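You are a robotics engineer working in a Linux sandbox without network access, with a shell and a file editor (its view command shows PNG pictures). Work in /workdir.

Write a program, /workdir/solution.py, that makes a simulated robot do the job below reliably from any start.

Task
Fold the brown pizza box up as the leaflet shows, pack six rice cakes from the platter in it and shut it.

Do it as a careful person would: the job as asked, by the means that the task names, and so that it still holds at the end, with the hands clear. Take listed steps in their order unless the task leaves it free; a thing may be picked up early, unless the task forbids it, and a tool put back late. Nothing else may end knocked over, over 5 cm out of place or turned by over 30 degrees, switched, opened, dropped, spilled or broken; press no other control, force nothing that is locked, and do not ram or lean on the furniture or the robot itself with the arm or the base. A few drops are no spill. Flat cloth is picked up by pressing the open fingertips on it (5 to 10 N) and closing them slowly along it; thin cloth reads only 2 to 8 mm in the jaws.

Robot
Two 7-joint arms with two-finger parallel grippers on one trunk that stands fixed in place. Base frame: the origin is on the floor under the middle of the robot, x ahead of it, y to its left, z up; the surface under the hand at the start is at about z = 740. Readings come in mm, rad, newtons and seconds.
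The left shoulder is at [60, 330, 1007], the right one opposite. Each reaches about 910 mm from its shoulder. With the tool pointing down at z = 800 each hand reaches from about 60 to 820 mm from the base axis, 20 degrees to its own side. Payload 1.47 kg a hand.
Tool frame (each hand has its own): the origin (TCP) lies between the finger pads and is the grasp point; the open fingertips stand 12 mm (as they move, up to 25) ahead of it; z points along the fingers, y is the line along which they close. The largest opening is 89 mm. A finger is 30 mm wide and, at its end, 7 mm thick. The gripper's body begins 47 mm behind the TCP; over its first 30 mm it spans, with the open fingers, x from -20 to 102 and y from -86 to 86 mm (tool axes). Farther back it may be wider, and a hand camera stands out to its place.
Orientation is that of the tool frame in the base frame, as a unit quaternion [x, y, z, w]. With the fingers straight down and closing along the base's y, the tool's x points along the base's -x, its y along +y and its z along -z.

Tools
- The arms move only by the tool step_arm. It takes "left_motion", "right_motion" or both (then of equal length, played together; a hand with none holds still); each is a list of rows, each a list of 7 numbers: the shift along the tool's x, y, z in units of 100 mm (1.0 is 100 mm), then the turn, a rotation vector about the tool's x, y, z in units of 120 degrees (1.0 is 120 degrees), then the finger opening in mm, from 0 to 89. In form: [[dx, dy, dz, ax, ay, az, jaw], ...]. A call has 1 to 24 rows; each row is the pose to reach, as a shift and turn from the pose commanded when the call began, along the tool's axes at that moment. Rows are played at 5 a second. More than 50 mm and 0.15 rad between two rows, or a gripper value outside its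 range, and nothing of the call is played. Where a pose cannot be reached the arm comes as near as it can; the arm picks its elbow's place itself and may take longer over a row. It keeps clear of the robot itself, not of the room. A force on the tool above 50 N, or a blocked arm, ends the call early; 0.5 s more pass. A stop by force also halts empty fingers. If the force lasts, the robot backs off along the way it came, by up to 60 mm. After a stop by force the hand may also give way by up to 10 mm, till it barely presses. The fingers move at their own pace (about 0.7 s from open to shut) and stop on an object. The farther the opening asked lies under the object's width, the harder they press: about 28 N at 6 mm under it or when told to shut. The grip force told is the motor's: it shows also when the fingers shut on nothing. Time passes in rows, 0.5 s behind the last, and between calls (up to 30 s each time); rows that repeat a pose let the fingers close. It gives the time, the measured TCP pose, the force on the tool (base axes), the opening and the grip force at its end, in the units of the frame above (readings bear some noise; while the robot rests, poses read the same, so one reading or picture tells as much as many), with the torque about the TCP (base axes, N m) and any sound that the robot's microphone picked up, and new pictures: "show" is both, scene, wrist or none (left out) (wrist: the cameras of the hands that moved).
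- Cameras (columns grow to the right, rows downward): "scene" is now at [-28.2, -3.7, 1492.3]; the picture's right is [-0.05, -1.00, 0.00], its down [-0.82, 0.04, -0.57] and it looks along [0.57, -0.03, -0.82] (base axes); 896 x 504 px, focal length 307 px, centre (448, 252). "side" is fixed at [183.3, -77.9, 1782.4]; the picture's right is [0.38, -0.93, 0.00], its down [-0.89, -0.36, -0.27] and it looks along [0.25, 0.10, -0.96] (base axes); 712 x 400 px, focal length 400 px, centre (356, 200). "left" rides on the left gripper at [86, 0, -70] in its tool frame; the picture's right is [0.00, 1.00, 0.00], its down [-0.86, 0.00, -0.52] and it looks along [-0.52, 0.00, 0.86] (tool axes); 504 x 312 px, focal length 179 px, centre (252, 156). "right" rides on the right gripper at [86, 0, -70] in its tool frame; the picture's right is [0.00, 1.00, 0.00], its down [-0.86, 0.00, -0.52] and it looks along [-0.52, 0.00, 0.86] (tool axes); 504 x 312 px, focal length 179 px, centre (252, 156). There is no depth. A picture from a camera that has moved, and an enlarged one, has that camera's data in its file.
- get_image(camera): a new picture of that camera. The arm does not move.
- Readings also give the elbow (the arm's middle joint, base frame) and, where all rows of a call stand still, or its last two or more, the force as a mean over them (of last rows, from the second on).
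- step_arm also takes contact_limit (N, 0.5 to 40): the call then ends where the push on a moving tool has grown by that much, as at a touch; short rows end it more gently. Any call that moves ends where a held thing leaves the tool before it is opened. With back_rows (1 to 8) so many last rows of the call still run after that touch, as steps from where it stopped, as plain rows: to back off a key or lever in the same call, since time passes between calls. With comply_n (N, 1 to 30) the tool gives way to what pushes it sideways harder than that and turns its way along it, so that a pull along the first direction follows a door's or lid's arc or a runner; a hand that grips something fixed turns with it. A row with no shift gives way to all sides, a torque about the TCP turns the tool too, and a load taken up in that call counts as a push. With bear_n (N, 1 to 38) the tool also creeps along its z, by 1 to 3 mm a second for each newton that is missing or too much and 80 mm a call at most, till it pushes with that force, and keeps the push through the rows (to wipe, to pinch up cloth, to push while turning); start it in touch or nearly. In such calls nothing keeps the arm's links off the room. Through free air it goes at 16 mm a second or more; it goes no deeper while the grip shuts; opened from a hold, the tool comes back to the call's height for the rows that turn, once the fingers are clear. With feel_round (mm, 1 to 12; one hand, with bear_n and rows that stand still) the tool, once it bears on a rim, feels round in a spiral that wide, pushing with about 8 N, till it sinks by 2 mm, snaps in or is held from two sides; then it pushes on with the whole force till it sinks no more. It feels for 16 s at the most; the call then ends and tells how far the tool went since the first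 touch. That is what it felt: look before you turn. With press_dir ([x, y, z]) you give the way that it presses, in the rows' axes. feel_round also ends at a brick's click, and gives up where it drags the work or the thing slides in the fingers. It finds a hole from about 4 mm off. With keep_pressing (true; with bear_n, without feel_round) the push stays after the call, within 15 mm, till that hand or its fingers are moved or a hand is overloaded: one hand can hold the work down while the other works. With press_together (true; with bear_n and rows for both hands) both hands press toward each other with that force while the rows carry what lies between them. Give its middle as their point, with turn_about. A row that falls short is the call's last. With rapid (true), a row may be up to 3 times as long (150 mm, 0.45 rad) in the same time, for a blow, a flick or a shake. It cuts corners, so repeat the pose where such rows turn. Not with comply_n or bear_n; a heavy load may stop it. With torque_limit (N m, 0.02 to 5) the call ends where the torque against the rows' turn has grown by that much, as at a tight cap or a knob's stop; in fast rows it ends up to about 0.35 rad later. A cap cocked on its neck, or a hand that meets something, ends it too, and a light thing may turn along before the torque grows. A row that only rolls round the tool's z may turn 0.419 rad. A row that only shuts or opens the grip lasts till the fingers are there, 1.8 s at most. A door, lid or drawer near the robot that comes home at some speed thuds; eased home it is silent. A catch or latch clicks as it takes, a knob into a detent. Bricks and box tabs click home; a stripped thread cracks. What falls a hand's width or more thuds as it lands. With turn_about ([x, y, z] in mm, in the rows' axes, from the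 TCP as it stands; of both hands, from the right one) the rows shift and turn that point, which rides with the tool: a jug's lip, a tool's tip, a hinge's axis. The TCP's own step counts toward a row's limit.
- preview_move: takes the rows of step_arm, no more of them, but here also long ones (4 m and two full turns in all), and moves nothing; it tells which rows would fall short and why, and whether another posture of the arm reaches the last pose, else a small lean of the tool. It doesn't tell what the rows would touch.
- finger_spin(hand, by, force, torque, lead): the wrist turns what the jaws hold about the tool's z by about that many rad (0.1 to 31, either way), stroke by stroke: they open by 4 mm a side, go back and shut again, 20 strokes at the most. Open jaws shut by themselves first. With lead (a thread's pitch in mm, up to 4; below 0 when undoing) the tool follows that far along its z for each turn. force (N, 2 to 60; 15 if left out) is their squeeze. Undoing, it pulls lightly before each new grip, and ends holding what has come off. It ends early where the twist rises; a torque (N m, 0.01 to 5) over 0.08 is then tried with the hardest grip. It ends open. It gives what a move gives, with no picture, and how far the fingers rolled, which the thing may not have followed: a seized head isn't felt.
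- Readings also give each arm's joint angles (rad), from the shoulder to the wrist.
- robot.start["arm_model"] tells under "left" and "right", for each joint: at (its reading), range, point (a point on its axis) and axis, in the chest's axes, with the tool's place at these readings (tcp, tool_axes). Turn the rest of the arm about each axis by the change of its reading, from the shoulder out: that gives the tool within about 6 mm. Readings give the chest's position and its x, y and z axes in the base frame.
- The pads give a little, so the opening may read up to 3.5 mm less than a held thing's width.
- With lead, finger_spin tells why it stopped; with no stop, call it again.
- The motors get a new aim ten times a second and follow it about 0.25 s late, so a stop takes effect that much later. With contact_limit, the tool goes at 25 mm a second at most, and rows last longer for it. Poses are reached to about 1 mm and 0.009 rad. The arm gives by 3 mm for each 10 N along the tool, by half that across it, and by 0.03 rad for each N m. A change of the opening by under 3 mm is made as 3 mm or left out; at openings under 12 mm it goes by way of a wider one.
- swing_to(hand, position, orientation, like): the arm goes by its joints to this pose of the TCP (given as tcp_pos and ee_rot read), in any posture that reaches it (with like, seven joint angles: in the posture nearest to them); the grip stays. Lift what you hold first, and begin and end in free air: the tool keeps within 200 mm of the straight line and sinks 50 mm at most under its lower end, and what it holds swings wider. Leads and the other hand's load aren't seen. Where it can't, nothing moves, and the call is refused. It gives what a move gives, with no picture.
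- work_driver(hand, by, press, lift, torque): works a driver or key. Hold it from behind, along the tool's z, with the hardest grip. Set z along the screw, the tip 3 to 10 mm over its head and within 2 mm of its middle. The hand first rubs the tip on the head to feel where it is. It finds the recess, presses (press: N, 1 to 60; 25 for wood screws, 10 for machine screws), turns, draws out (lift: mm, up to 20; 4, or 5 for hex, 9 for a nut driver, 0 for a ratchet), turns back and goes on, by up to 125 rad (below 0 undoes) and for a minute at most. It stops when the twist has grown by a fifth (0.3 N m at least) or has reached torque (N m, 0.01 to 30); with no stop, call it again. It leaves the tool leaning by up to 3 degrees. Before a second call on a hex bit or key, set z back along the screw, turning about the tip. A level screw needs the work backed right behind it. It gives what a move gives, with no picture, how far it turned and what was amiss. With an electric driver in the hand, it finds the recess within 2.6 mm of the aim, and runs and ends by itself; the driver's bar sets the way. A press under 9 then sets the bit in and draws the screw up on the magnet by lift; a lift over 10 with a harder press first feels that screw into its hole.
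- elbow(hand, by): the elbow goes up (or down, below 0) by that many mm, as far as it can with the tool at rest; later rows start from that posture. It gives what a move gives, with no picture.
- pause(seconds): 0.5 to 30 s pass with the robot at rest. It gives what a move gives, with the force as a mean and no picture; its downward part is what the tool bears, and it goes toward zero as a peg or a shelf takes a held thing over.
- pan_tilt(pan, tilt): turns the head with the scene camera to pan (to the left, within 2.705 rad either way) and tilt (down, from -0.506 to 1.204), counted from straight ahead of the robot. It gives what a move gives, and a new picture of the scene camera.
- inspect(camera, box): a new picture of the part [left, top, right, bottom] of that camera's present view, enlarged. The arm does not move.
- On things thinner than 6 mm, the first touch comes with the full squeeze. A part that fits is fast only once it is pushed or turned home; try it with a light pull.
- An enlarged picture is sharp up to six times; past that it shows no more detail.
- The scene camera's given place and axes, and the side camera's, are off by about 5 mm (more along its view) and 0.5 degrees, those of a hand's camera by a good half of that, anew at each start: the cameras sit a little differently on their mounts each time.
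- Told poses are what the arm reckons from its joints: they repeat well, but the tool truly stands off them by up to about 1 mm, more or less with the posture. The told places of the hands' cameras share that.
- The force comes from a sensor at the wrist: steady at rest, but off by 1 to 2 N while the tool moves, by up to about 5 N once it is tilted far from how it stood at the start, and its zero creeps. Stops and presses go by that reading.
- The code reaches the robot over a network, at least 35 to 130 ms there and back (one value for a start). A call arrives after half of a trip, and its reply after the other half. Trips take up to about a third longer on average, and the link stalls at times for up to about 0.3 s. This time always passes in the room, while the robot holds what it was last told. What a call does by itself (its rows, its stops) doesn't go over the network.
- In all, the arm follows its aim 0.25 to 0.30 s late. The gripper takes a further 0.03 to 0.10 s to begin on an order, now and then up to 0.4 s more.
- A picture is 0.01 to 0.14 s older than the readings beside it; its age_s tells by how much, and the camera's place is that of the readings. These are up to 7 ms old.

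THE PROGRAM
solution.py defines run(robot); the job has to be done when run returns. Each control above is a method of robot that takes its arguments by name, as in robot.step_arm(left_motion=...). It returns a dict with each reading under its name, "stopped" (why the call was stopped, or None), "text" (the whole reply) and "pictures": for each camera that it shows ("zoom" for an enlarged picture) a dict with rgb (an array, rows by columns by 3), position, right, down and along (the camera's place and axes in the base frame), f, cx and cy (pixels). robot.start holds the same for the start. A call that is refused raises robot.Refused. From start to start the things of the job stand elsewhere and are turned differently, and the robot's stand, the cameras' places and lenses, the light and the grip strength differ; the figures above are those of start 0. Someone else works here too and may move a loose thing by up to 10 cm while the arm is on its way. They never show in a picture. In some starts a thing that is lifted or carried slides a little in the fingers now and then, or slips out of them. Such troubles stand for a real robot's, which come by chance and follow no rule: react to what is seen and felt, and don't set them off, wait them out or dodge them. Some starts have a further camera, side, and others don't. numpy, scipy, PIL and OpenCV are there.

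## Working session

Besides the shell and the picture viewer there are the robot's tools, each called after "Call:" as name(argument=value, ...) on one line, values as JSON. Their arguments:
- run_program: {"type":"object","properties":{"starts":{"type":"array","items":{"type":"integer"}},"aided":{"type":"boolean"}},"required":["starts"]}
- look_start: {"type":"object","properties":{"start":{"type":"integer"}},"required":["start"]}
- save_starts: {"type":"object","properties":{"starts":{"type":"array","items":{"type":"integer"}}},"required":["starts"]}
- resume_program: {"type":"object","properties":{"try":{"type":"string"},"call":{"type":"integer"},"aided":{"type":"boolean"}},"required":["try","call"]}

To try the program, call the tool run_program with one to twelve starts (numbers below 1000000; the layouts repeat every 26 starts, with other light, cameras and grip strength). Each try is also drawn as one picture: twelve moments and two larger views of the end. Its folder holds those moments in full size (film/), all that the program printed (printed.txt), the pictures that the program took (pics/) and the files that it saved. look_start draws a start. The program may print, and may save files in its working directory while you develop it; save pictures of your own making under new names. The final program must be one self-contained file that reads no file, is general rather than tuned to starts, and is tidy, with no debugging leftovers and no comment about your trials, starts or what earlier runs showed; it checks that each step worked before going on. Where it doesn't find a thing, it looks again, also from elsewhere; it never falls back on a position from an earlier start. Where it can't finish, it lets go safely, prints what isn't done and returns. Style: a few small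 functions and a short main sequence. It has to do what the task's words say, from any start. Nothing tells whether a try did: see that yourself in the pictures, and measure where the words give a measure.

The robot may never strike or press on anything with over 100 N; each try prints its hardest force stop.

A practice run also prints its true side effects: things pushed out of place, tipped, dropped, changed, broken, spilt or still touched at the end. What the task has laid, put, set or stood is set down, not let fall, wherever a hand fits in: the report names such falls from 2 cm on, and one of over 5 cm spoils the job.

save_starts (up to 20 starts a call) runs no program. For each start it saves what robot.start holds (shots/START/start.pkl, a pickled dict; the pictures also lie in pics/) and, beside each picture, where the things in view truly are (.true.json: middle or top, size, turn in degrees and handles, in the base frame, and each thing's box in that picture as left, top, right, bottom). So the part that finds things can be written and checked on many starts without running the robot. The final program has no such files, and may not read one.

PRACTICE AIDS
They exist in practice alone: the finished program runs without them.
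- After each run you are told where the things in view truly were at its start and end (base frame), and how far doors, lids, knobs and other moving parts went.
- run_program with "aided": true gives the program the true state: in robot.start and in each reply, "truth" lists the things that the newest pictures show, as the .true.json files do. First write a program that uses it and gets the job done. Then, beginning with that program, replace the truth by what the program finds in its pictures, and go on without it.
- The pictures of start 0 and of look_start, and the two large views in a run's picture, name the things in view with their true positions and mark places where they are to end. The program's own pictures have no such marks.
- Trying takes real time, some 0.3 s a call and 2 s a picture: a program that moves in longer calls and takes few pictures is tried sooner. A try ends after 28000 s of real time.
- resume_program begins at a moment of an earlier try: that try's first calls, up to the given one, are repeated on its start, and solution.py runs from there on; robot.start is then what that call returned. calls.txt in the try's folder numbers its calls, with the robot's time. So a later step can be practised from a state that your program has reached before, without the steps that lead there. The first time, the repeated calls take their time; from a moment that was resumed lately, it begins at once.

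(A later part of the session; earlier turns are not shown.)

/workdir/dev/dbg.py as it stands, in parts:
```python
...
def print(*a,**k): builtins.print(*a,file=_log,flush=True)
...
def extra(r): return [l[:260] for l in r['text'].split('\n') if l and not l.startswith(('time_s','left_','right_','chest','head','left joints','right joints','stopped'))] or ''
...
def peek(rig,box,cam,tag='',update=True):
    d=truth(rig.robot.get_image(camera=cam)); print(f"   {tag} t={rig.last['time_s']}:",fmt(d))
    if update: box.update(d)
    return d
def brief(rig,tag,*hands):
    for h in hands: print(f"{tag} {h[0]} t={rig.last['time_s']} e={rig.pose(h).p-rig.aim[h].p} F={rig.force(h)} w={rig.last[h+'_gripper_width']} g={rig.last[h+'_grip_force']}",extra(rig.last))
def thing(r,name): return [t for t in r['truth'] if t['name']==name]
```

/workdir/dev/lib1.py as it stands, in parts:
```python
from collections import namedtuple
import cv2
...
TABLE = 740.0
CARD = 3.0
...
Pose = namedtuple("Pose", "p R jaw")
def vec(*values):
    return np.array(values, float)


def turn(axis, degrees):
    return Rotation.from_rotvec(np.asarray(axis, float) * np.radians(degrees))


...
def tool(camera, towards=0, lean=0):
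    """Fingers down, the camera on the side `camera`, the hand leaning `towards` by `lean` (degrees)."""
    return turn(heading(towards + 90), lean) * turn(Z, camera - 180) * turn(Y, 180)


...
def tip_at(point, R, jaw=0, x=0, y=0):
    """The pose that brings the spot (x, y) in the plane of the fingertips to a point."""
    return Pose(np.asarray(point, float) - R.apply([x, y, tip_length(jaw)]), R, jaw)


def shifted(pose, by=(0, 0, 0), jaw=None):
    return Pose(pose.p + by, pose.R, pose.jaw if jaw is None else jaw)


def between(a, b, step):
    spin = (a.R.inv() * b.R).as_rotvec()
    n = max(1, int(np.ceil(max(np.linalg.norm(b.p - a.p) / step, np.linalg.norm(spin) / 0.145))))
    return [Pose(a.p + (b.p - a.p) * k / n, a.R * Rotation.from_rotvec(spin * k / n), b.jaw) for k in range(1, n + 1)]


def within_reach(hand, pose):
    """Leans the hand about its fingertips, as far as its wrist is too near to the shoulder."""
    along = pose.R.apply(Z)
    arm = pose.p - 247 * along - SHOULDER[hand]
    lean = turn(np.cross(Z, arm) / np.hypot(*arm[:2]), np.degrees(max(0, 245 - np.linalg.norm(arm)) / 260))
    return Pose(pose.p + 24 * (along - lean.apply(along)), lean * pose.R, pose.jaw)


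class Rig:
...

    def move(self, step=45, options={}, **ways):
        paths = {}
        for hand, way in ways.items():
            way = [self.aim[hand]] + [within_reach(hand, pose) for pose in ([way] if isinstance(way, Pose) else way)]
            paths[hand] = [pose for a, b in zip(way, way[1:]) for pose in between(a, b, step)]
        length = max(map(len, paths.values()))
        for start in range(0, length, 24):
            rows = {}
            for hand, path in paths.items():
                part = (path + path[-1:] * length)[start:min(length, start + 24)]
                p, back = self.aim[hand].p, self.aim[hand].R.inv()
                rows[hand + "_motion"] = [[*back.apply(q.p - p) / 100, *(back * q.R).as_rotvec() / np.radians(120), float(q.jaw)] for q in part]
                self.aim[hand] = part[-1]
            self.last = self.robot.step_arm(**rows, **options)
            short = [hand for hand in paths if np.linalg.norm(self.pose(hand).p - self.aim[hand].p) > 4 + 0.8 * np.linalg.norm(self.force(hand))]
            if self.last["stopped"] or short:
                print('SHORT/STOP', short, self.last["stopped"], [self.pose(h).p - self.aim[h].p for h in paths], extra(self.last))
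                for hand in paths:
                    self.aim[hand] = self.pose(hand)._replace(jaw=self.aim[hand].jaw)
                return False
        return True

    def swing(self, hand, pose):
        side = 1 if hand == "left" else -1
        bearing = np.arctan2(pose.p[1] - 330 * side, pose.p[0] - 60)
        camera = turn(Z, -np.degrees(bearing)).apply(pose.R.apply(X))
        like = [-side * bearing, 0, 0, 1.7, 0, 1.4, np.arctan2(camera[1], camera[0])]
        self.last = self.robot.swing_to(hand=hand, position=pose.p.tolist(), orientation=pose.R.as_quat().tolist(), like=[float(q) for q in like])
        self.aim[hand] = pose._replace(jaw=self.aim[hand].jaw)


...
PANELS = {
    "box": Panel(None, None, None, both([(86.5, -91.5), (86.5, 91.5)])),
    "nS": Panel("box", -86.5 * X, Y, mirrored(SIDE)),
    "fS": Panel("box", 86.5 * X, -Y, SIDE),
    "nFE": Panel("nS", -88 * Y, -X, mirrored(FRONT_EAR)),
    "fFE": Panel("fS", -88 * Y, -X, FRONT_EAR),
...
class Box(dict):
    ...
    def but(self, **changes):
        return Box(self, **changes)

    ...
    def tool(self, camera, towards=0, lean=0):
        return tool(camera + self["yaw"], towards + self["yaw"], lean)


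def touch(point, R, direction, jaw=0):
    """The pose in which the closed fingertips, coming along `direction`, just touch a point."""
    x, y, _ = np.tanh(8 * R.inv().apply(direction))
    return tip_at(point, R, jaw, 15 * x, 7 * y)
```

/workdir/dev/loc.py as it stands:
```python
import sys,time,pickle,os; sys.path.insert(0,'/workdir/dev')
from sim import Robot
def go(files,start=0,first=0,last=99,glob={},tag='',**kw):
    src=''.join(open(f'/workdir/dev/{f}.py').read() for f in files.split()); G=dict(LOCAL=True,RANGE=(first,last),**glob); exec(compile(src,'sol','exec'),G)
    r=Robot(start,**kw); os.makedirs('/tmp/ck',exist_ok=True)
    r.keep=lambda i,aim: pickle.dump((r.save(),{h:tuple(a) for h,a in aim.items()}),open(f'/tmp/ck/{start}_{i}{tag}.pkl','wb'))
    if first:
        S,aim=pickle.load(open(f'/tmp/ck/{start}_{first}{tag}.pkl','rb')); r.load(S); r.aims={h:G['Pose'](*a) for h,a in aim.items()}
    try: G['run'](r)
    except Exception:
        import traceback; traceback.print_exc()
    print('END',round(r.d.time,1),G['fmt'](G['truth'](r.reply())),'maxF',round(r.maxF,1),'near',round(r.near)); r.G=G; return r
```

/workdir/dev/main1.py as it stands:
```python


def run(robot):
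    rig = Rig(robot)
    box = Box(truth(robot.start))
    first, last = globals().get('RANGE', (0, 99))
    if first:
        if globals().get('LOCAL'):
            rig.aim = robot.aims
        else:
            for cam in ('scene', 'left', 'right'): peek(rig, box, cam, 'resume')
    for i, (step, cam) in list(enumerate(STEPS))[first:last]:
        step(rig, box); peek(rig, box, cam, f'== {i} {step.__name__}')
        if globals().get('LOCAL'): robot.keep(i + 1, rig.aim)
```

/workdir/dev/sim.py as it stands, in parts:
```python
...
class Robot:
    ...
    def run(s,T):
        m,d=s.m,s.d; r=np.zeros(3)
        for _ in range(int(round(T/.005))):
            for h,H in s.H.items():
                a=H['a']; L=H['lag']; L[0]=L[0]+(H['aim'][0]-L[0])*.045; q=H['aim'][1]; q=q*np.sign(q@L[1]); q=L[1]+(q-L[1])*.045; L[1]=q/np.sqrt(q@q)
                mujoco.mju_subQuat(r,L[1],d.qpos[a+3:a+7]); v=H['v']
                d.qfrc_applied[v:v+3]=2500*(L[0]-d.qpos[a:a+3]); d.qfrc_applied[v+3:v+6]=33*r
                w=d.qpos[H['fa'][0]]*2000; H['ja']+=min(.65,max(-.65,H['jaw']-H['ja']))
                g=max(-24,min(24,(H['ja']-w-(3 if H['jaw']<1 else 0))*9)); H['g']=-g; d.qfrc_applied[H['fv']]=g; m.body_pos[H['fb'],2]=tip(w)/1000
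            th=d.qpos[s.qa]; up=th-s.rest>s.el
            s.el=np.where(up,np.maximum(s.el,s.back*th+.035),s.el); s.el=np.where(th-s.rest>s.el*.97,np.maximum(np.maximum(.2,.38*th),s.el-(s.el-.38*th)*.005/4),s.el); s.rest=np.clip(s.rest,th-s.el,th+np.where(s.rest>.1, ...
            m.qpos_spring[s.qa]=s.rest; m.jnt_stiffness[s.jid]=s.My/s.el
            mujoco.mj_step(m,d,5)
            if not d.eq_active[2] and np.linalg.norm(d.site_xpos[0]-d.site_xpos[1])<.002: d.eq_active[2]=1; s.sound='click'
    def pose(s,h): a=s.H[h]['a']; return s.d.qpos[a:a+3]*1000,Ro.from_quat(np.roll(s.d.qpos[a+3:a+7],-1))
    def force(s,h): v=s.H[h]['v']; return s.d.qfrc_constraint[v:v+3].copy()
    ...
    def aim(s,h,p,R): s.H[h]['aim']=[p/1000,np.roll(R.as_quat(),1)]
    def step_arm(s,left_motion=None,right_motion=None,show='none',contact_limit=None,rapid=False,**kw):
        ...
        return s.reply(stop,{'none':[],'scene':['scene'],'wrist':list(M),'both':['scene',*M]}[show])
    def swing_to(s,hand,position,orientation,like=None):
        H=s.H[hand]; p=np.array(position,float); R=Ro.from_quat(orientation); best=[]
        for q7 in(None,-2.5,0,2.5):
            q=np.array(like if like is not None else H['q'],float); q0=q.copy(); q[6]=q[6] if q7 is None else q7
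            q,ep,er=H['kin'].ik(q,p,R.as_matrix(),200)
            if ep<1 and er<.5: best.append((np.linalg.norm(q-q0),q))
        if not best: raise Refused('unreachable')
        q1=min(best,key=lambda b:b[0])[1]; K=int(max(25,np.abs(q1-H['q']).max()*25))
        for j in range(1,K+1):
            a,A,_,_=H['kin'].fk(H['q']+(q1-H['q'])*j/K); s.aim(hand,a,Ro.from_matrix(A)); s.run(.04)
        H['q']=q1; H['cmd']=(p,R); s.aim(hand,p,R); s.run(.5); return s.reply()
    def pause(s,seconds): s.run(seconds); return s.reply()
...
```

```bash
cd /workdir/dev; cat > a2.py <<'E'

OVERHANG = 48


def unit(v):
    return v / np.linalg.norm(v)


def span(a, b, step=8):
    return np.linspace(a, b, int(np.ceil(abs(b - a) / step)) + 1)


def ramp(x, a, b, fa, fb):
    return np.interp(x, [a, b], [fa, fb])


def drawn_back(pose, by):
    return shifted(pose, -by * pose.R.apply(Z))


def over(rig, hand, pose, height=80):
    """The way up to a clear height, across, and down to a pose."""
    start = rig.aim[hand]
    lift = [shifted(q, Z * max(0, TABLE + height + 25 - q.p[2])) for q in (start, pose)]
    return [lift[0], lift[1], pose]


def bear(rig, hand, point, R, newtons, jaw=0):
    free = rig.force(hand)
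    rig.move(step=7, **{hand: touch(point - 0.45 * newtons * Z, R, -Z, jaw)})
    missing = newtons - (rig.force(hand) - free)[2]
    if missing > 4:
        rig.move(step=6, **{hand: shifted(rig.aim[hand], -Z * min(10, missing / 1.8))})
    print('press', hand, rig.force(hand) - free)


def press(rig, hand, point, R, newtons=22, jaw=0):
    rig.move(**{hand: over(rig, hand, touch(point + 8 * Z, R, -Z, jaw), 65)})
    bear(rig, hand, point, R, newtons, jaw)


def behind(box, name, u, v, R, depth, facing=None):
    """The closed fingers at a panel's outer face, reaching `depth` past the spot (u, v) of its edge."""
    normal, along = box.way(0, 0, 1, name), R.apply(Z)
    inward = unit(along - max(0, along @ normal) * normal)
    return touch(box.at(u, v, -CARD / 2, name) + depth * inward, R, normal if facing is None else unit(normal + facing))


def drag(rig, box, x):
    def spot(b, off, z):
        return tip_at(b.at(135.3 + off, 68, z - 1.5), b.tool(1, 180, 30), 89, -15)
    goal = box.but(x=x, yaw=0)
    rig.swing('left', spot(box, 15, 60))
    rig.swing('right', Pose(vec(x - 60, box['y'] - 250, 900), tool(0), 0))
    rig.move(step=15, left=spot(box, 15, -1))
    rig.move(step=20, left=[spot(goal, 0, -1), spot(goal, 8, 0), spot(goal, 8, 40)])
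    box.update(goal)


def pull(rig, box):
    drag(rig, box, rig.edge + OVERHANG)


def wall_pose(box, s, angle, lean, v):
    name = "nS" if s < 0 else "fS"
    R = box.tool(0, 90 - 90 * s, ramp(angle, 90 - lean, 90, lean, 0))
    return behind(box.but(**{name: angle}), name, 136.5 * s, v, R, ramp(angle, 90, 130, 13, 10))


def start_far_wall(rig, box, tilt=42):
    def lifted(angle):
        R = box.tool(0, 180, 35)
        edge = box.at(86.5, -20) + turn(box.way(0, 1), angle).apply(box.way(-223, 0, -1.5))
        return tip_at(edge + 15 * R.apply(Z), R, 0, 15)
    press(rig, 'left', box.at(116, 20, 1.5), box.tool(0, 90, 15), 20)
    hook = shifted(lifted(0), box.way(-5, 0, 0))
    rig.move(right=over(rig, 'right', drawn_back(hook, 35), 30))
    rig.move(step=25, right=[hook] + [lifted(a) for a in span(0, tilt, 5)])
    angles = span(tilt, 0, 5)
    rig.move(step=25, right=[lifted(a) for a in angles] + [hook],
             left=[touch(box.at(116, 20, 1.5 + np.interp(a, [0, 20, 32], [12, 1, -8])), rig.aim['left'].R, -Z) for a in angles])
    rig.move(step=10, left=shifted(rig.aim['left'], 35 * Z))


def overfold(rig, box, hand, pose, first, top, seconds):
    rig.move(step=20, **{hand: [pose(a) for a in span(first, top, 9)]})
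    rig.last = rig.robot.pause(seconds=seconds)
    peek(rig, box, hand, 'held', False); brief(rig, 'max', hand)
    back = [pose(a) for a in span(top, 80, 18)]
    rig.move(**{hand: back + [shifted(back[-1], 30 * Z + (pose(65).p - back[-1].p))]})


def fold_near_wall(rig, box):
    press(rig, 'left', box.at(0, 30, 1.5), box.tool(0, 90, 35), 24)
    overfold(rig, box, 'right', lambda a: wall_pose(box, -1, a, 35, -20), 0, 147, 7)


def fold_far_wall(rig, box):
    def pose(angle):
        return wall_pose(box, 1, angle, 12, 25)
    rig.move(left=over(rig, 'left', shifted(pose(17), box.way(15, 0, 60))))
    press(rig, 'right', box.at(0, -30, 1.5), box.tool(0, -90, 35), 24)
    rig.move(step=25, left=shifted(pose(17), box.way(15, 0)))
    overfold(rig, box, 'left', pose, 17, 153, 7)


def fold_ear(rig, box, hand, s, e):
    """s: near or far side, e: front or back."""
    def spot(inward, beyond, jaw, z=7):
        return tip_at(box.at(s * (86.5 - inward + jaw / 2), e * (88 + beyond), z), box.tool(90 * e), jaw)
    way = [spot(-60, 48, 0), spot(-10, 53, 0), spot(15, 44, 0), spot(28, 28, 0), spot(32, 22, 20), spot(34, 17, 50), spot(35, 3, 50), spot(33, -2, 40), spot(30, -8, 33), spot(20, -18, 23)]
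    way += [spot(8, -24, 10)] * 4 if e > 0 else [spot(19, -19, 22)] * 2
    rig.move(**{hand: over(rig, hand, way[0], 60)})
    rig.move(step=26, **{hand: way[1:] + [spot(24, -20, 28), spot(38, -16, 43), spot(38, -16, 43, 62)]})


def back_ears(rig, box):
    for s in (1, -1):
        fold_ear(rig, box, 'left', s, 1); peek(rig, box, 'left', 'ear')


def front_ears(rig, box):
    rig.move(right=[shifted(rig.aim['right'], 80 * Z), tip_at(box.at(100, -150, 75), box.tool(-90), 0)])
    press(rig, 'left', box.at(0, 60, 1.5), box.tool(0, 90, 38))
    for s in (1, -1):
        fold_ear(rig, box, 'right', s, -1); peek(rig, box, 'right', 'ear')


def raise_front(rig, box):
    def pose(angle):
        return behind(box.but(FW=angle, WT=0, IW=0), "IW", -82, -178, box.tool(0, 180, 35), 17, box.way(0, 0.3))
    hook = shifted(pose(0), box.way(-6, 0, -3))
    rig.move(right=over(rig, 'right', drawn_back(hook, 35), 60))
    rig.move(step=25, right=[hook] + [pose(a) for a in span(0, 92)])
    peek(rig, box, 'right', 'raised', False)
    rig.move(right=[pose(a) for a in span(92, 36, 14)] + [shifted(pose(36), box.way(-15, -15))])


def grip_pose(box, name, station, angle, reach, jaw=0, offset=0):
    """Jaws on both faces of a panel that stands at `angle`, the tips `reach` from its crease."""
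    b, panel = box.but(**{name: angle}), PANELS[name]
    normal, axis = b.way(0, 0, 1, name), b.way(*panel.axis, on=name)
    radial = np.cross(normal, axis)
    R = Rotation.from_matrix(np.column_stack([np.cross(normal, radial), -normal, -radial]))
    point = b.at(*(panel.pivot + station * np.abs(panel.axis)), on=name) + reach * radial + offset * normal
    return Pose(point + 24.2 * radial, R, jaw)


def crease_front(rig, box):
    wall = box["FW"]

    def at(top, jaw=7, rise=0):
        return grip_pose(box.but(FW=wall + rise, WT=top / 8), "IW", 0, top * 7 / 8, 13, jaw)
    rig.move(right=over(rig, 'right', drawn_back(at(0, 40), 50), 110))
    rig.move(step=20, right=at(0, 40))
    rig.move(right=[at(0)] + [at(a, 7, a / 15) for a in span(0, 85)] + [at(85, 7, 6)] * 3)
    peek(rig, box, 'right', 'max', False); brief(rig, 'max', 'right')
    end = at(45, 30)
    rig.move(right=[at(a) for a in span(85, 45)] + [end, drawn_back(end, 45)])


def roll_front(rig, box):
    def spot(v, z, jaw, lean):
        return tip_at(box.at(0, v, z), box.tool(0, -90, lean), jaw, 0, -jaw / 2)
    way = [spot(-160, 72, 55, 25), spot(-140, 74, 55, 25), spot(-105, 80, 55, 25), spot(-78, 72, 52, 25), spot(-62, 55, 46, 25), spot(-56, 42, 40, 15), spot(-55, 25, 39, 5), spot(-58, 14, 36, 0), spot(-70, 12, 24, 0), spot(-83, 12, 10, 0)]
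    rig.move(right=[shifted(way[0], 35 * Z), way[0]])
    rig.move(step=14, right=way[1:6])
    peek(rig, box, 'right', 'half', False)
    rig.move(step=8, options=dict(contact_limit=20), right=way[6:8]) and rig.move(step=8, right=way[8:] + [shifted(way[-1], jaw=0)] * 2)
    brief(rig, 'click', 'right')


def seat_tabs(rig, box):
    if box['WT'] < 80:
        rig.move(step=3, right=shifted(rig.aim['right'], -8 * Z)); brief(rig, 'slide', 'right'); peek(rig, box, 'right', 'slid')
    if box['WT'] < 80:
        R = box.tool(90, 60, 35)
        rig.move(left=[shifted(rig.aim['left'], 90 * Z), touch(box.at(72, -87, 75), R, -Z)])
        rig.move(step=5, options=dict(contact_limit=30), left=touch(box.at(72, -87, 36), R, -Z)); brief(rig, 'top', 'left'); peek(rig, box, 'right', 'top')
        rig.move(left=shifted(rig.aim['left'], 40 * Z))
    rig.move(right=[shifted(rig.aim['right'], jaw=35)] * 2 + [shifted(rig.aim['right'], 60 * Z, 35)]); brief(rig, 'open', 'right')


def raise_lid(rig, box):
    def pose(angle):
        R = box.tool(0, 90, ramp(angle, 50, 90, 35, 0))
        return behind(box.but(BW=angle, LID=min(angle, 8)), "LID", -100, 298, R, 17)
    hook = shifted(pose(0), box.way(0, 9, -3))
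    rig.move(left=over(rig, 'left', drawn_back(hook, 40), 70))
    press(rig, 'right', box.at(0, 20, 1.5), box.tool(0, -90, 35))
    rig.move(step=30, left=[hook] + [pose(a) for a in span(0, 90, 7)])
    peek(rig, box, 'left', 'raised', False)
    rig.move(left=[pose(a) for a in span(90, 25, 11)] + [shifted(pose(25), box.way(-50, 20))])


def fold_far_wing(rig, box):
    flat, rest = box.but(BW=0, LID=0), box["BW"]

    def pose(angle):
        return behind(flat.but(fW=angle), "fW", 124, 268, box.tool(0, 0, ramp(angle, 60, 90, 30, 0)), ramp(angle, 30, 120, 20, 9))

    def down(angle, above=0):
        return touch(box.but(BW=angle, LID=0).at(10, 228, 1.5, "LID") + above * Z, box.tool(0, -60, 35), -Z)
    rig.move(left=[Pose(rig.aim['left'].p + 40 * Y, rig.aim['left'].R, 0), shifted(pose(35), box.way(-150, 160, 130)), shifted(pose(35), box.way(50, 60, 100)), shifted(pose(35), box.way(50, 0)), pose(35)],
             right=[shifted(rig.aim['right'], 110 * Z), down(rest, 40)])
    rig.move(step=14, right=[down(a) for a in span(rest, 0, 6)] + [down(0, -10)]); brief(rig, 'down', 'right')
    peek(rig, box, 'left', 'down', False)
    overfold(rig, box, 'left', pose, 35, 180, 1)


def fold_flap(rig, box):
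    flat = box.but(BW=0, LID=0)

    def pose(angle):
        u = ramp(angle, 40, 85, min(-72, rig.edge - box.at(0, 350)[0] - 20), 0)
        return behind(flat.but(FL=angle), "FL", u, 354, box.tool(0, 90, ramp(angle, 55, 90, 35, 0)), ramp(angle, 20, 120, 20, 9))
    hook = shifted(pose(0), box.way(0, 9, -3))
    rig.move(left=over(rig, 'left', drawn_back(hook, 40), 60))
    rig.move(step=25, left=hook)
    overfold(rig, box, 'left', pose, 0, 182, 4)


def fold_near_wing(rig, box):
    flat = box.but(BW=0, LID=0)

    def pose(angle):
        return behind(flat.but(nW=angle), "nW", -116, ramp(angle, 70, 110, 292, 275), box.tool(0, 90, ramp(angle, 70, 150, 35, 15)), 16, box.way(0.3 * (angle < 90), 0))
    hook = shifted(pose(0), box.way(0, 9, -3))
    rig.move(left=over(rig, 'left', drawn_back(hook, 40), 60))
    rig.move(step=25, left=hook)
    overfold(rig, box, 'left', pose, 0, 180, 1)


def let_lid_up(rig, box):
    rig.move(left=shifted(rig.aim['left'], box.way(0, 170, 80)))
    rig.move(step=14, right=[touch(box.but(BW=a, LID=0).at(10, 228, 1.5, "LID"), rig.aim['right'].R, -Z) for a in span(0, 45, 6)])


STEPS = [(pull, 'left'), (start_far_wall, 'left'), (fold_near_wall, 'right'), (fold_far_wall, 'left'), (back_ears, 'left'), (front_ears, 'right'), (raise_front, 'right'), (crease_front, 'right'), (roll_front, 'right'), (seat_tabs, 'right'),
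         (raise_lid, 'left'), (fold_far_wing, 'left'), (fold_flap, 'left'), (fold_near_wing, 'left'), (let_lid_up, 'right')]

E
python3 - <<'E'
s=open('main1.py').read()
s=s.replace("    first, last =","    rig.edge = globals().get('EDGE') or (thing(robot.start, 'platter') or [dict(centre=[box['x']])])[0]['centre'][0] - 200\n    first, last =")
open('main1.py','w').write(s)
s=open('sim.py').read()
s=s.replace("d.site_xpos[1])<.002","d.site_xpos[1])<.0035")
open('sim.py','w').write(s)
s=open('lib1.py').read()
i=s.index("    def move(self"); j=s.index("    def swing")
s=s[:i]+'''    def move(self, step=45, options={}, **ways):
        paths = {}
        for hand, way in ways.items():
            way = [self.aim[hand]] + [within_reach(hand, pose) for pose in ([way] if isinstance(way, Pose) else way)]
            paths[hand] = [pose for a, b in zip(way, way[1:]) for pose in between(a, b, step)]
        length = max(map(len, paths.values()))
        paths = {hand: path + path[-1:] * (length - len(path)) for hand, path in paths.items()}
        done = 0
        while done < length:
            rows = {}
            for hand, path in paths.items():
                p, back = self.aim[hand].p, self.aim[hand].R.inv()
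                part = path[done:done + 24]
                rows[hand + "_motion"] = [[*back.apply(q.p - p) / 100, *(back * q.R).as_rotvec() / np.radians(120), float(q.jaw)] for q in part]
                self.aim[hand] = part[-1]
            self.last = self.robot.step_arm(**rows, **options)
            stopped = self.last["stopped"]
            short = [hand for hand in paths if np.linalg.norm(self.pose(hand).p - self.aim[hand].p) > 4 + 0.8 * np.linalg.norm(self.force(hand))]
            if stopped or short:
                print('SHORT/STOP', short, stopped, [self.pose(h).p - self.aim[h].p for h in paths], extra(self.last))
                for hand in paths:
                    self.aim[hand] = self.pose(hand)._replace(jaw=self.aim[hand].jaw)
                if stopped and "left the tool" in stopped:
                    done = min(length - 1, done + int(re.search(r"row (\\d+)", stopped)[1]))
                    return self.move(50, options, **{hand: path[done:] for hand, path in paths.items()})
                return False
            done += 24
        return True

'''+s[j:]
s=s.replace("from collections","import re\nfrom collections")
open('lib1.py','w').write(s)
E
python3 -c "
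from loc import *
r=go('lib1 dbg a2 main1',2,0)" | cut -c1-170
```

```text
   == 0 pull t=11.7: x=502 y=118 yaw=-0.5
press left [ 0.   0.1 21.9]
   == 1 start_far_wall t=24.5: x=506 y=117 yaw=-0.2 fS=19
press left [-0.   0.5 25.6]
   held t=39.3: x=508 y=117 yaw=0.3 nS=134 fS=19 nFE=-5 nBE=-5
max r t=39.3 e=[-4.5 -0.1  5.1] F=[-11.1  -0.5  12.7] w=-1.0 g=17.8 
   == 2 fold_near_wall t=41.3: x=509 y=117 yaw=0.3 nS=81 fS=19
press right [-0.  -0.5 25.6]
   held t=59.0: x=506 y=116 yaw=0.6 nS=81 fS=136 fFE=-7 fBE=-7
max l t=59.0 e=[6.  0.2 7.5] F=[15.1  0.4 18.8] w=-1.0 g=17.8 
   == 3 fold_far_wall t=61.2: x=506 y=116 yaw=0.6 nS=81 fS=82
   ear t=69.2: x=504 y=116 yaw=1.1 nS=81 fS=82 fBE=89
   ear t=76.2: x=506 y=115 yaw=0.7 nS=81 fS=82 nBE=89 fBE=89
   == 4 back_ears t=76.2: x=506 y=115 yaw=0.7 nS=81 fS=82 nBE=89 fBE=89
press left [-0.   0.5 23.3]
   ear t=90.2: x=505 y=116 yaw=0.3 nS=81 fS=82 fFE=77 nBE=89 fBE=89
   ear t=96.8: x=506 y=116 yaw=0.7 nS=81 fS=82 nFE=78 fFE=77 nBE=89 fBE=89
   == 5 front_ears t=96.8: x=506 y=116 yaw=0.7 nS=81 fS=82 nFE=78 fFE=77 nBE=89 fBE=89
   raised t=104.1: x=512 y=117 yaw=3.7 nS=80 fS=81 nFE=90 fFE=90 nBE=89 fBE=89 FW=91 WT=3 IW=2
   == 6 raise_front t=105.9: x=512 y=117 yaw=3.8 nS=81 fS=82 nFE=78 fFE=78 nBE=89 fBE=89 FW=42
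   max t=113.9: x=511 y=117 yaw=3.8 nS=80 fS=80 nFE=82 fFE=82 nBE=89 fBE=89 FW=58 WT=10 IW=58
max r t=113.9 e=[ 0.  -0.   1.8] F=[-0.   0.1  4.7] w=7.5 g=4.3 
   == 7 crease_front t=116.2: x=511 y=117 yaw=3.8 nS=81 fS=82 nFE=78 fFE=78 nBE=89 fBE=89 FW=42 IW=30
   half t=120.6: x=511 y=117 yaw=3.8 nS=81 fS=81 nFE=91 fFE=91 nBE=89 fBE=89 FW=91 WT=11 IW=98
click r t=123.6 e=[ 0.1 -1.1 -1.9] F=[ 0.2 -4.9 -4.1] w=8.8 g=24 
   == 8 roll_front t=123.6: x=511 y=116 yaw=3.8 nS=87 fS=87 nFE=90 fFE=90 nBE=89 fBE=89 FW=91 WT=53 IW=127
slide r t=124.9 e=[ 0.1 -0.9  5.3] F=[-0.  -1.2 13.5] w=8.8 g=24 
   slid t=124.9: x=511 y=116 yaw=3.8 nS=88 fS=88 nFE=90 fFE=90 nBE=89 fBE=89 FW=91 WT=53 IW=126
  [sim 126.6] hands 16 mm apart: leftt1 rightpalm
  [sim 129.2] hands -23 mm apart: leftl1 rightcam
top l t=130.5 e=[ 0.5 -5.6  8.1] F=[  1.1 -13.   20.2] w=-1.1 g=17.4 
   top t=130.5: x=510 y=119 yaw=4.2 nS=88 fS=88 nFE=90 fFE=90 nBE=89 fBE=89 FW=91 WT=52 IW=127
  [sim 132.2] hands -23 mm apart: leftl1 rightcam
open r t=132.9 e=[-0.7 -0.6 -1.6] F=[-1.8 -1.5 -3. ] w=35.7 g=6.0 
   == 9 seat_tabs t=132.9: x=502 y=103 yaw=2.8 tilt=21 nS=87 fS=87 nFE=89 fFE=89 nBE=89 fBE=89 FW=86 WT=39 IW=104 BW=2 LID=2
  [sim 137.0] leftl1 touches FL 2.2 N
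  [sim 137.2] leftl1 touches LID 14.0 N
press right [-3.3 -0.2 23.4]
  [sim 140.3] leftl1 touches LID 3.4 N
  [sim 140.5] leftl1 touches nW 0.7 N
SHORT/STOP ['left'] force on right [array([-11.3, 194.3, -89. ])] 
   raised t=142.3: x=497 y=180 yaw=5.6 tilt=67 nS=88 fS=88 nFE=90 fFE=90 nBE=90 fBE=90 FW=91 WT=50 IW=129 BW=-3 LID=-95 FL=9
  [sim 142.8] leftl1 touches LID 8.8 N
  [sim 142.8] leftl1 touches nW 9.0 N
SHORT/STOP ['left'] force on right [array([ 49.1, -71.7,  41.3])] 
   == 10 raise_lid t=143.4: x=507 y=166 yaw=12.7 tilt=85 nS=89 fS=89 nFE=90 fFE=90 nBE=90 fBE=90 FW=91 WT=50 IW=129 BW=-20 LID=-96 FL=9
  [sim 144.1] leftl1 touches LID 1.6 N
  [sim 145.1] right UNREACHABLE by 20 mm 1 deg at [469. 338. 778.] q=[0.8 1.5 0.5 0.2 0.1 1.2 0.6]
SHORT/STOP ['left', 'right'] force on right [array([-72.2, 103.8, 121.2]), array([  7.2, -49.3,  17.9])] 
SHORT/STOP ['right'] force on right [array([  7.2, -46.9,  10.1])] 
down r t=147.2 e=[0. 0. 0.] F=[-0.3 -8.2 -6. ] w=10.3 g=24 
   down t=147.2: x=466 y=428 yaw=0.6 tilt=29 nS=89 fS=89 nFE=90 fFE=90 nBE=89 fBE=89 FW=91 WT=52 IW=128 BW=16 LID=-86 FL=10
  [sim 148.3] leftl1 touches fS 23.1 N
SHORT/STOP ['left'] force on left [array([49.4, 52. , 10.7])] 
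   held t=150.4: x=485 y=426 yaw=-13.5 tilt=8 nS=88 fS=91 nFE=89 fFE=89 nBE=89 fBE=122 FW=90 WT=44 IW=123 BW=40 LID=-68 FL=9
max l t=150.4 e=[0.  1.4 0.9] F=[-1.1  5.6 14.8] w=-1.1 g=16.8 
  [sim 150.7] leftl1 touches fS 37.7 N
SHORT/STOP ['left'] force on left [array([-2.1, 44.7, -7.9])] 
   == 11 fold_far_wing t=151.3: x=482 y=426 yaw=-12.2 tilt=8 nS=88 fS=91 nFE=89 fFE=89 nBE=89 fBE=121 FW=90 WT=44 IW=124 BW=39 LID=-69 FL=9
  [sim 152.9] left UNREACHABLE by 18 mm 1 deg at [458. 794. 823.] q=[-1.   1.4  0.2  0.2  0.   2.  -1. ]
  [sim 153.1] left UNREACHABLE by 48 mm 2 deg at [443. 836. 824.] q=[-1.   1.4  0.2  0.2  0.   2.1 -1.1]
  [sim 156.2] left UNREACHABLE by 16 mm 1 deg at [444. 795. 768.] q=[-1.   1.5  0.2  0.2  0.   2.  -1.1]
  [sim 159.2] left UNREACHABLE by 309 mm 78 deg at [546. 720. 788.] q=[-0.7  2.  -0.  -0.  -0.   2.5 -0.9]
   held t=165.8: x=456 y=427 yaw=5.8 tilt=31 nS=88 fS=90 nFE=90 fFE=90 nBE=89 fBE=89 FW=91 WT=51 IW=128 BW=3 LID=-76 fW=-4 FL=9
max l t=165.8 e=[ 1.4  0.6 -1.2] F=[2.3 6.7 3. ] w=-1.1 g=17.2 
  [sim 166.0] left UNREACHABLE by 271 mm 80 deg at [538. 682. 763.] q=[-0.6  2.  -0.  -0.  -0.   2.5 -0.8]
   == 12 fold_flap t=168.5: x=457 y=430 yaw=5.5 tilt=29 nS=88 fS=90 nFE=90 fFE=90 nBE=89 fBE=89 FW=91 WT=52 IW=127 LID=-66 FL=9
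  [sim 168.6] left UNREACHABLE by 243 mm 52 deg at [500. 771. 823.] q=[-0.8  1.9  0.1 -0.   0.1  2.4 -1. ]
  [sim 171.7] left UNREACHABLE by 129 mm 61 deg at [299. 718. 741.] q=[-1.1  2.   0.2 -0.   0.2  2.7 -0.9]
  [sim 174.1] left UNREACHABLE by 147 mm 76 deg at [340. 693. 783.] q=[-0.9  2.   0.2 -0.   0.2  2.8 -0.8]
   held t=177.6: x=456 y=430 yaw=4.8 tilt=29 nS=89 fS=90 nFE=90 fFE=90 nBE=89 fBE=89 FW=91 WT=51 IW=128 BW=-3 LID=-66 FL=9
max l t=177.6 e=[-0.6  1.1  1.2] F=[-2.5  5.8  8.4] w=-1.1 g=17.4 
  [sim 177.8] left UNREACHABLE by 163 mm 83 deg at [385. 682. 766.] q=[-0.8  2.   0.1 -0.   0.1  2.8 -0.7]
   == 13 fold_near_wing t=179.9: x=457 y=430 yaw=5.4 tilt=29 nS=89 fS=90 nFE=90 fFE=90 nBE=89 fBE=89 FW=91 WT=52 IW=127 LID=-66 FL=9
  [sim 180.0] left UNREACHABLE by 183 mm 64 deg at [314. 753. 819.] q=[-1.1  2.   0.2 -0.   0.2  2.8 -0.8]
  [sim 181.6] right UNREACHABLE by 34 mm 2 deg at [467. 351. 771.] q=[0.8 1.5 0.5 0.2 0.1 1.3 0.6]
  [sim 183.2] right UNREACHABLE by 108 mm 5 deg at [455. 460. 771.] q=[0.9 1.6 0.5 0.2 0.  1.2 0.7]
  [sim 186.2] right UNREACHABLE by 250 mm 10 deg at [434. 651. 784.] q=[1.1 1.5 0.4 0.2 0.  1.1 0.8]
SHORT/STOP ['right'] None [array([-6.7,  0.9,  0.1])] 
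   == 14 let_lid_up t=186.9: x=422 y=743 yaw=5.4 tilt=29 nS=89 fS=90 nFE=90 fFE=90 nBE=89 fBE=89 FW=91 WT=52 IW=128 LID=-66 FL=9
END 187.0 x=422 y=743 yaw=5.4 tilt=29 nS=89 fS=90 nFE=90 fFE=90 nBE=89 fBE=89 FW=91 WT=52 IW=128 LID=-66 FL=9 maxF 59.3 near -23
```

```bash
cd /workdir; ls; ls dev; cat dev/lib1.py; cat dev/dbg.py; cat dev/main1.py
```

```text
dev
my
pics
pr.sh
runs
sheet.py
shots
solution.py
start0
a1.py
a2.py
dbg.py
e1.py
e2.py
e3.py
e4.py
e5.py
e6.py
e7.py
e8.py
layouts.json
lib0.py
lib1.py
loc.py
main1.py
sim.py
t0.py
tools.py
x1.py
import re
from collections import namedtuple
import cv2
import numpy as np
from scipy.spatial.transform import Rotation

X, Y, Z = np.eye(3)
HANDS = ("left", "right")
TABLE = 740.0
CARD = 3.0
SHOULDER = {"left": np.array([60.0, 330, 1007]), "right": np.array([60.0, -330, 1007])}
Pose = namedtuple("Pose", "p R jaw")


def vec(*values):
    return np.array(values, float)


def turn(axis, degrees):
    return Rotation.from_rotvec(np.asarray(axis, float) * np.radians(degrees))


def heading(degrees):
    return turn(Z, degrees).apply(X)


def tool(camera, towards=0, lean=0):
    """Fingers down, the camera on the side `camera`, the hand leaning `towards` by `lean` (degrees)."""
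    return turn(heading(towards + 90), lean) * turn(Z, camera - 180) * turn(Y, 180)


def tip_length(jaw):
    return np.interp(jaw, [0, 15, 30, 45, 60, 75, 89], [24.2, 24.9, 24.8, 23.4, 20.7, 17, 12.1])


def tip_at(point, R, jaw=0, x=0, y=0):
    """The pose that brings the spot (x, y) in the plane of the fingertips to a point."""
    return Pose(np.asarray(point, float) - R.apply([x, y, tip_length(jaw)]), R, jaw)


def shifted(pose, by=(0, 0, 0), jaw=None):
    return Pose(pose.p + by, pose.R, pose.jaw if jaw is None else jaw)


def between(a, b, step):
    spin = (a.R.inv() * b.R).as_rotvec()
    n = max(1, int(np.ceil(max(np.linalg.norm(b.p - a.p) / step, np.linalg.norm(spin) / 0.145))))
    return [Pose(a.p + (b.p - a.p) * k / n, a.R * Rotation.from_rotvec(spin * k / n), b.jaw) for k in range(1, n + 1)]


def within_reach(hand, pose):
    """Leans the hand about its fingertips, as far as its wrist is too near to the shoulder."""
    along = pose.R.apply(Z)
    arm = pose.p - 247 * along - SHOULDER[hand]
    lean = turn(np.cross(Z, arm) / np.hypot(*arm[:2]), np.degrees(max(0, 245 - np.linalg.norm(arm)) / 260))
    return Pose(pose.p + 24 * (along - lean.apply(along)), lean * pose.R, pose.jaw)


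class Rig:
    def __init__(self, robot):
        self.robot, self.last = robot, robot.start
        self.aim = {hand: self.pose(hand) for hand in HANDS}

    def pose(self, hand):
        r = self.last
        return Pose(vec(*r[hand + "_tcp_pos"]), Rotation.from_quat(r[hand + "_ee_rot"]), min(89, max(0, r[hand + "_gripper_width"])))

    def force(self, hand):
        return vec(*self.last[hand + "_wrist_force"])

    def move(self, step=45, options={}, **ways):
        paths = {}
        for hand, way in ways.items():
            way = [self.aim[hand]] + [within_reach(hand, pose) for pose in ([way] if isinstance(way, Pose) else way)]
            paths[hand] = [pose for a, b in zip(way, way[1:]) for pose in between(a, b, step)]
        length = max(map(len, paths.values()))
        paths = {hand: path + path[-1:] * (length - len(path)) for hand, path in paths.items()}
        done = 0
        while done < length:
            rows = {}
            for hand, path in paths.items():
                p, back = self.aim[hand].p, self.aim[hand].R.inv()
                part = path[done:done + 24]
                rows[hand + "_motion"] = [[*back.apply(q.p - p) / 100, *(back * q.R).as_rotvec() / np.radians(120), float(q.jaw)] for q in part]
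                self.aim[hand] = part[-1]
            self.last = self.robot.step_arm(**rows, **options)
            stopped = self.last["stopped"]
            short = [hand for hand in paths if np.linalg.norm(self.pose(hand).p - self.aim[hand].p) > 4 + 0.8 * np.linalg.norm(self.force(hand))]
            if stopped or short:
                print('SHORT/STOP', short, stopped, [self.pose(h).p - self.aim[h].p for h in paths], extra(self.last))
                for hand in paths:
                    self.aim[hand] = self.pose(hand)._replace(jaw=self.aim[hand].jaw)
                if stopped and "left the tool" in stopped:
                    done = min(length - 1, done + int(re.search(r"row (\d+)", stopped)[1]))
                    return self.move(50, options, **{hand: path[done:] for hand, path in paths.items()})
                return False
            done += 24
        return True

    def swing(self, hand, pose):
        side = 1 if hand == "left" else -1
        bearing = np.arctan2(pose.p[1] - 330 * side, pose.p[0] - 60)
        camera = turn(Z, -np.degrees(bearing)).apply(pose.R.apply(X))
        like = [-side * bearing, 0, 0, 1.7, 0, 1.4, np.arctan2(camera[1], camera[0])]
        self.last = self.robot.swing_to(hand=hand, position=pose.p.tolist(), orientation=pose.R.as_quat().tolist(), like=[float(q) for q in like])
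        self.aim[hand] = pose._replace(jaw=self.aim[hand].jaw)


def mirrored(outline):
    return [(-u, v) for u, v in outline]


def both(outline):
    return outline + mirrored(outline)[::-1]


SIDE = [(86.5, -88), (136.5, -88), (136.5, 88), (86.5, 88)]
FRONT_EAR = [(89.5, -88), (134, -88), (134, -127), (124, -147), (89.5, -147)]
BACK_EAR = [(89.5, 88), (134, 88), (134, 124), (124, 144), (89.5, 144)]
WING = [(82, 147.5), (90.5, 149.7), (98.5, 155.5), (107.5, 165.7), (116, 179), (124, 192), (124, 289), (82, 305)]
Panel = namedtuple("Panel", "parent pivot axis outline")
PANELS = {
    "box": Panel(None, None, None, both([(86.5, -91.5), (86.5, 91.5)])),
    "nS": Panel("box", -86.5 * X, Y, mirrored(SIDE)),
    "fS": Panel("box", 86.5 * X, -Y, SIDE),
    "nFE": Panel("nS", -88 * Y, -X, mirrored(FRONT_EAR)),
    "fFE": Panel("fS", -88 * Y, -X, FRONT_EAR),
    "nBE": Panel("nS", 88 * Y, X, mirrored(BACK_EAR)),
    "fBE": Panel("fS", 88 * Y, X, BACK_EAR),
    "FW": Panel("box", -91.5 * Y, -X, both([(87, -91.5), (87, -141.5)])),
    "WT": Panel("FW", -141.5 * Y, -X, both([(83, -141.5), (83, -148.5)])),
    "IW": Panel("WT", -148.5 * Y, -X, both([(83, -148.5), (81, -195.5)])),
    "BW": Panel("box", 91.5 * Y, X, both([(86.5, 91.5), (86.5, 141.5)])),
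    "LID": Panel("BW", 141.5 * Y, X, both([(82, 141.5), (82, 314)])),
    "nW": Panel("LID", -82 * X, Y, mirrored(WING)),
    "fW": Panel("LID", 82 * X, -Y, WING),
    "FL": Panel("LID", 314 * Y, X, both([(77, 314), (65.5, 354)])),
}


class Box(dict):
    """x, y, yaw of the floor and the angle of each crease."""

    def but(self, **changes):
        return Box(self, **changes)

    def frame(self, name):
        panel = PANELS[name]
        if panel.parent is None:
            return turn(Z, self["yaw"]), vec(self["x"], self["y"], TABLE + CARD / 2)
        R, t = self.frame(panel.parent)
        fold = turn(panel.axis, self.get(name, 0))
        return R * fold, t + R.apply(panel.pivot - fold.apply(panel.pivot))

    def at(self, u, v, w=0, on="box"):
        R, t = self.frame(on)
        return R.apply([u, v, w]) + t

    def way(self, u, v, w=0, on="box"):
        return self.frame(on)[0].apply([u, v, w])

    def tool(self, camera, towards=0, lean=0):
        return tool(camera + self["yaw"], towards + self["yaw"], lean)


def touch(point, R, direction, jaw=0):
    """The pose in which the closed fingertips, coming along `direction`, just touch a point."""
    x, y, _ = np.tanh(8 * R.inv().apply(direction))
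    return tip_at(point, R, jaw, 15 * x, 7 * y)

import builtins
np.set_printoptions(precision=1, suppress=True, linewidth=200)
_log=open('log.txt','w') if not globals().get('LOCAL') else None
def print(*a,**k): builtins.print(*a,file=_log,flush=True)
SHORT={'left side':'nS','right side':'fS','left front ear':'nFE','right front ear':'fFE','left back ear':'nBE','right back ear':'fBE','front wall':'FW','wall top':'WT','inner wall':'IW','back wall':'BW','lid':'LID','lid flap':'FL','left lid wing':'nW','right lid wing':'fW'}
def extra(r): return [l[:260] for l in r['text'].split('\n') if l and not l.startswith(('time_s','left_','right_','chest','head','left joints','right joints','stopped'))] or ''
def truth(r):
    d={}
    for t in r.get('truth',[]):
        if t['name']=='brown pizza box': d.update(x=t['centre'][0],y=t['centre'][1],yaw=t['yaw'],tilt=t['tilt'])
        elif t['name'].startswith('brown') and 'now' in t: d[SHORT[t['name'][16:]]]=t['now']
    return d
def fmt(d): return ' '.join(f'{k}={v:.0f}' if k!='yaw' else f'yaw={v:.1f}' for k,v in d.items() if abs(v)>1.5 or k=='yaw')
def peek(rig,box,cam,tag='',update=True):
    d=truth(rig.robot.get_image(camera=cam)); print(f"   {tag} t={rig.last['time_s']}:",fmt(d))
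    if update: box.update(d)
    return d
def brief(rig,tag,*hands):
    for h in hands: print(f"{tag} {h[0]} t={rig.last['time_s']} e={rig.pose(h).p-rig.aim[h].p} F={rig.force(h)} w={rig.last[h+'_gripper_width']} g={rig.last[h+'_grip_force']}",extra(rig.last))
def thing(r,name): return [t for t in r['truth'] if t['name']==name]


def run(robot):
    rig = Rig(robot)
    box = Box(truth(robot.start))
    rig.edge = globals().get('EDGE') or (thing(robot.start, 'platter') or [dict(centre=[box['x']])])[0]['centre'][0] - 200
    first, last = globals().get('RANGE', (0, 99))
    if first:
        if globals().get('LOCAL'):
            rig.aim = robot.aims
        else:
            for cam in ('scene', 'left', 'right'): peek(rig, box, cam, 'resume')
    for i, (step, cam) in list(enumerate(STEPS))[first:last]:
        step(rig, box); peek(rig, box, cam, f'== {i} {step.__name__}')
        if globals().get('LOCAL'): robot.keep(i + 1, rig.aim)
```

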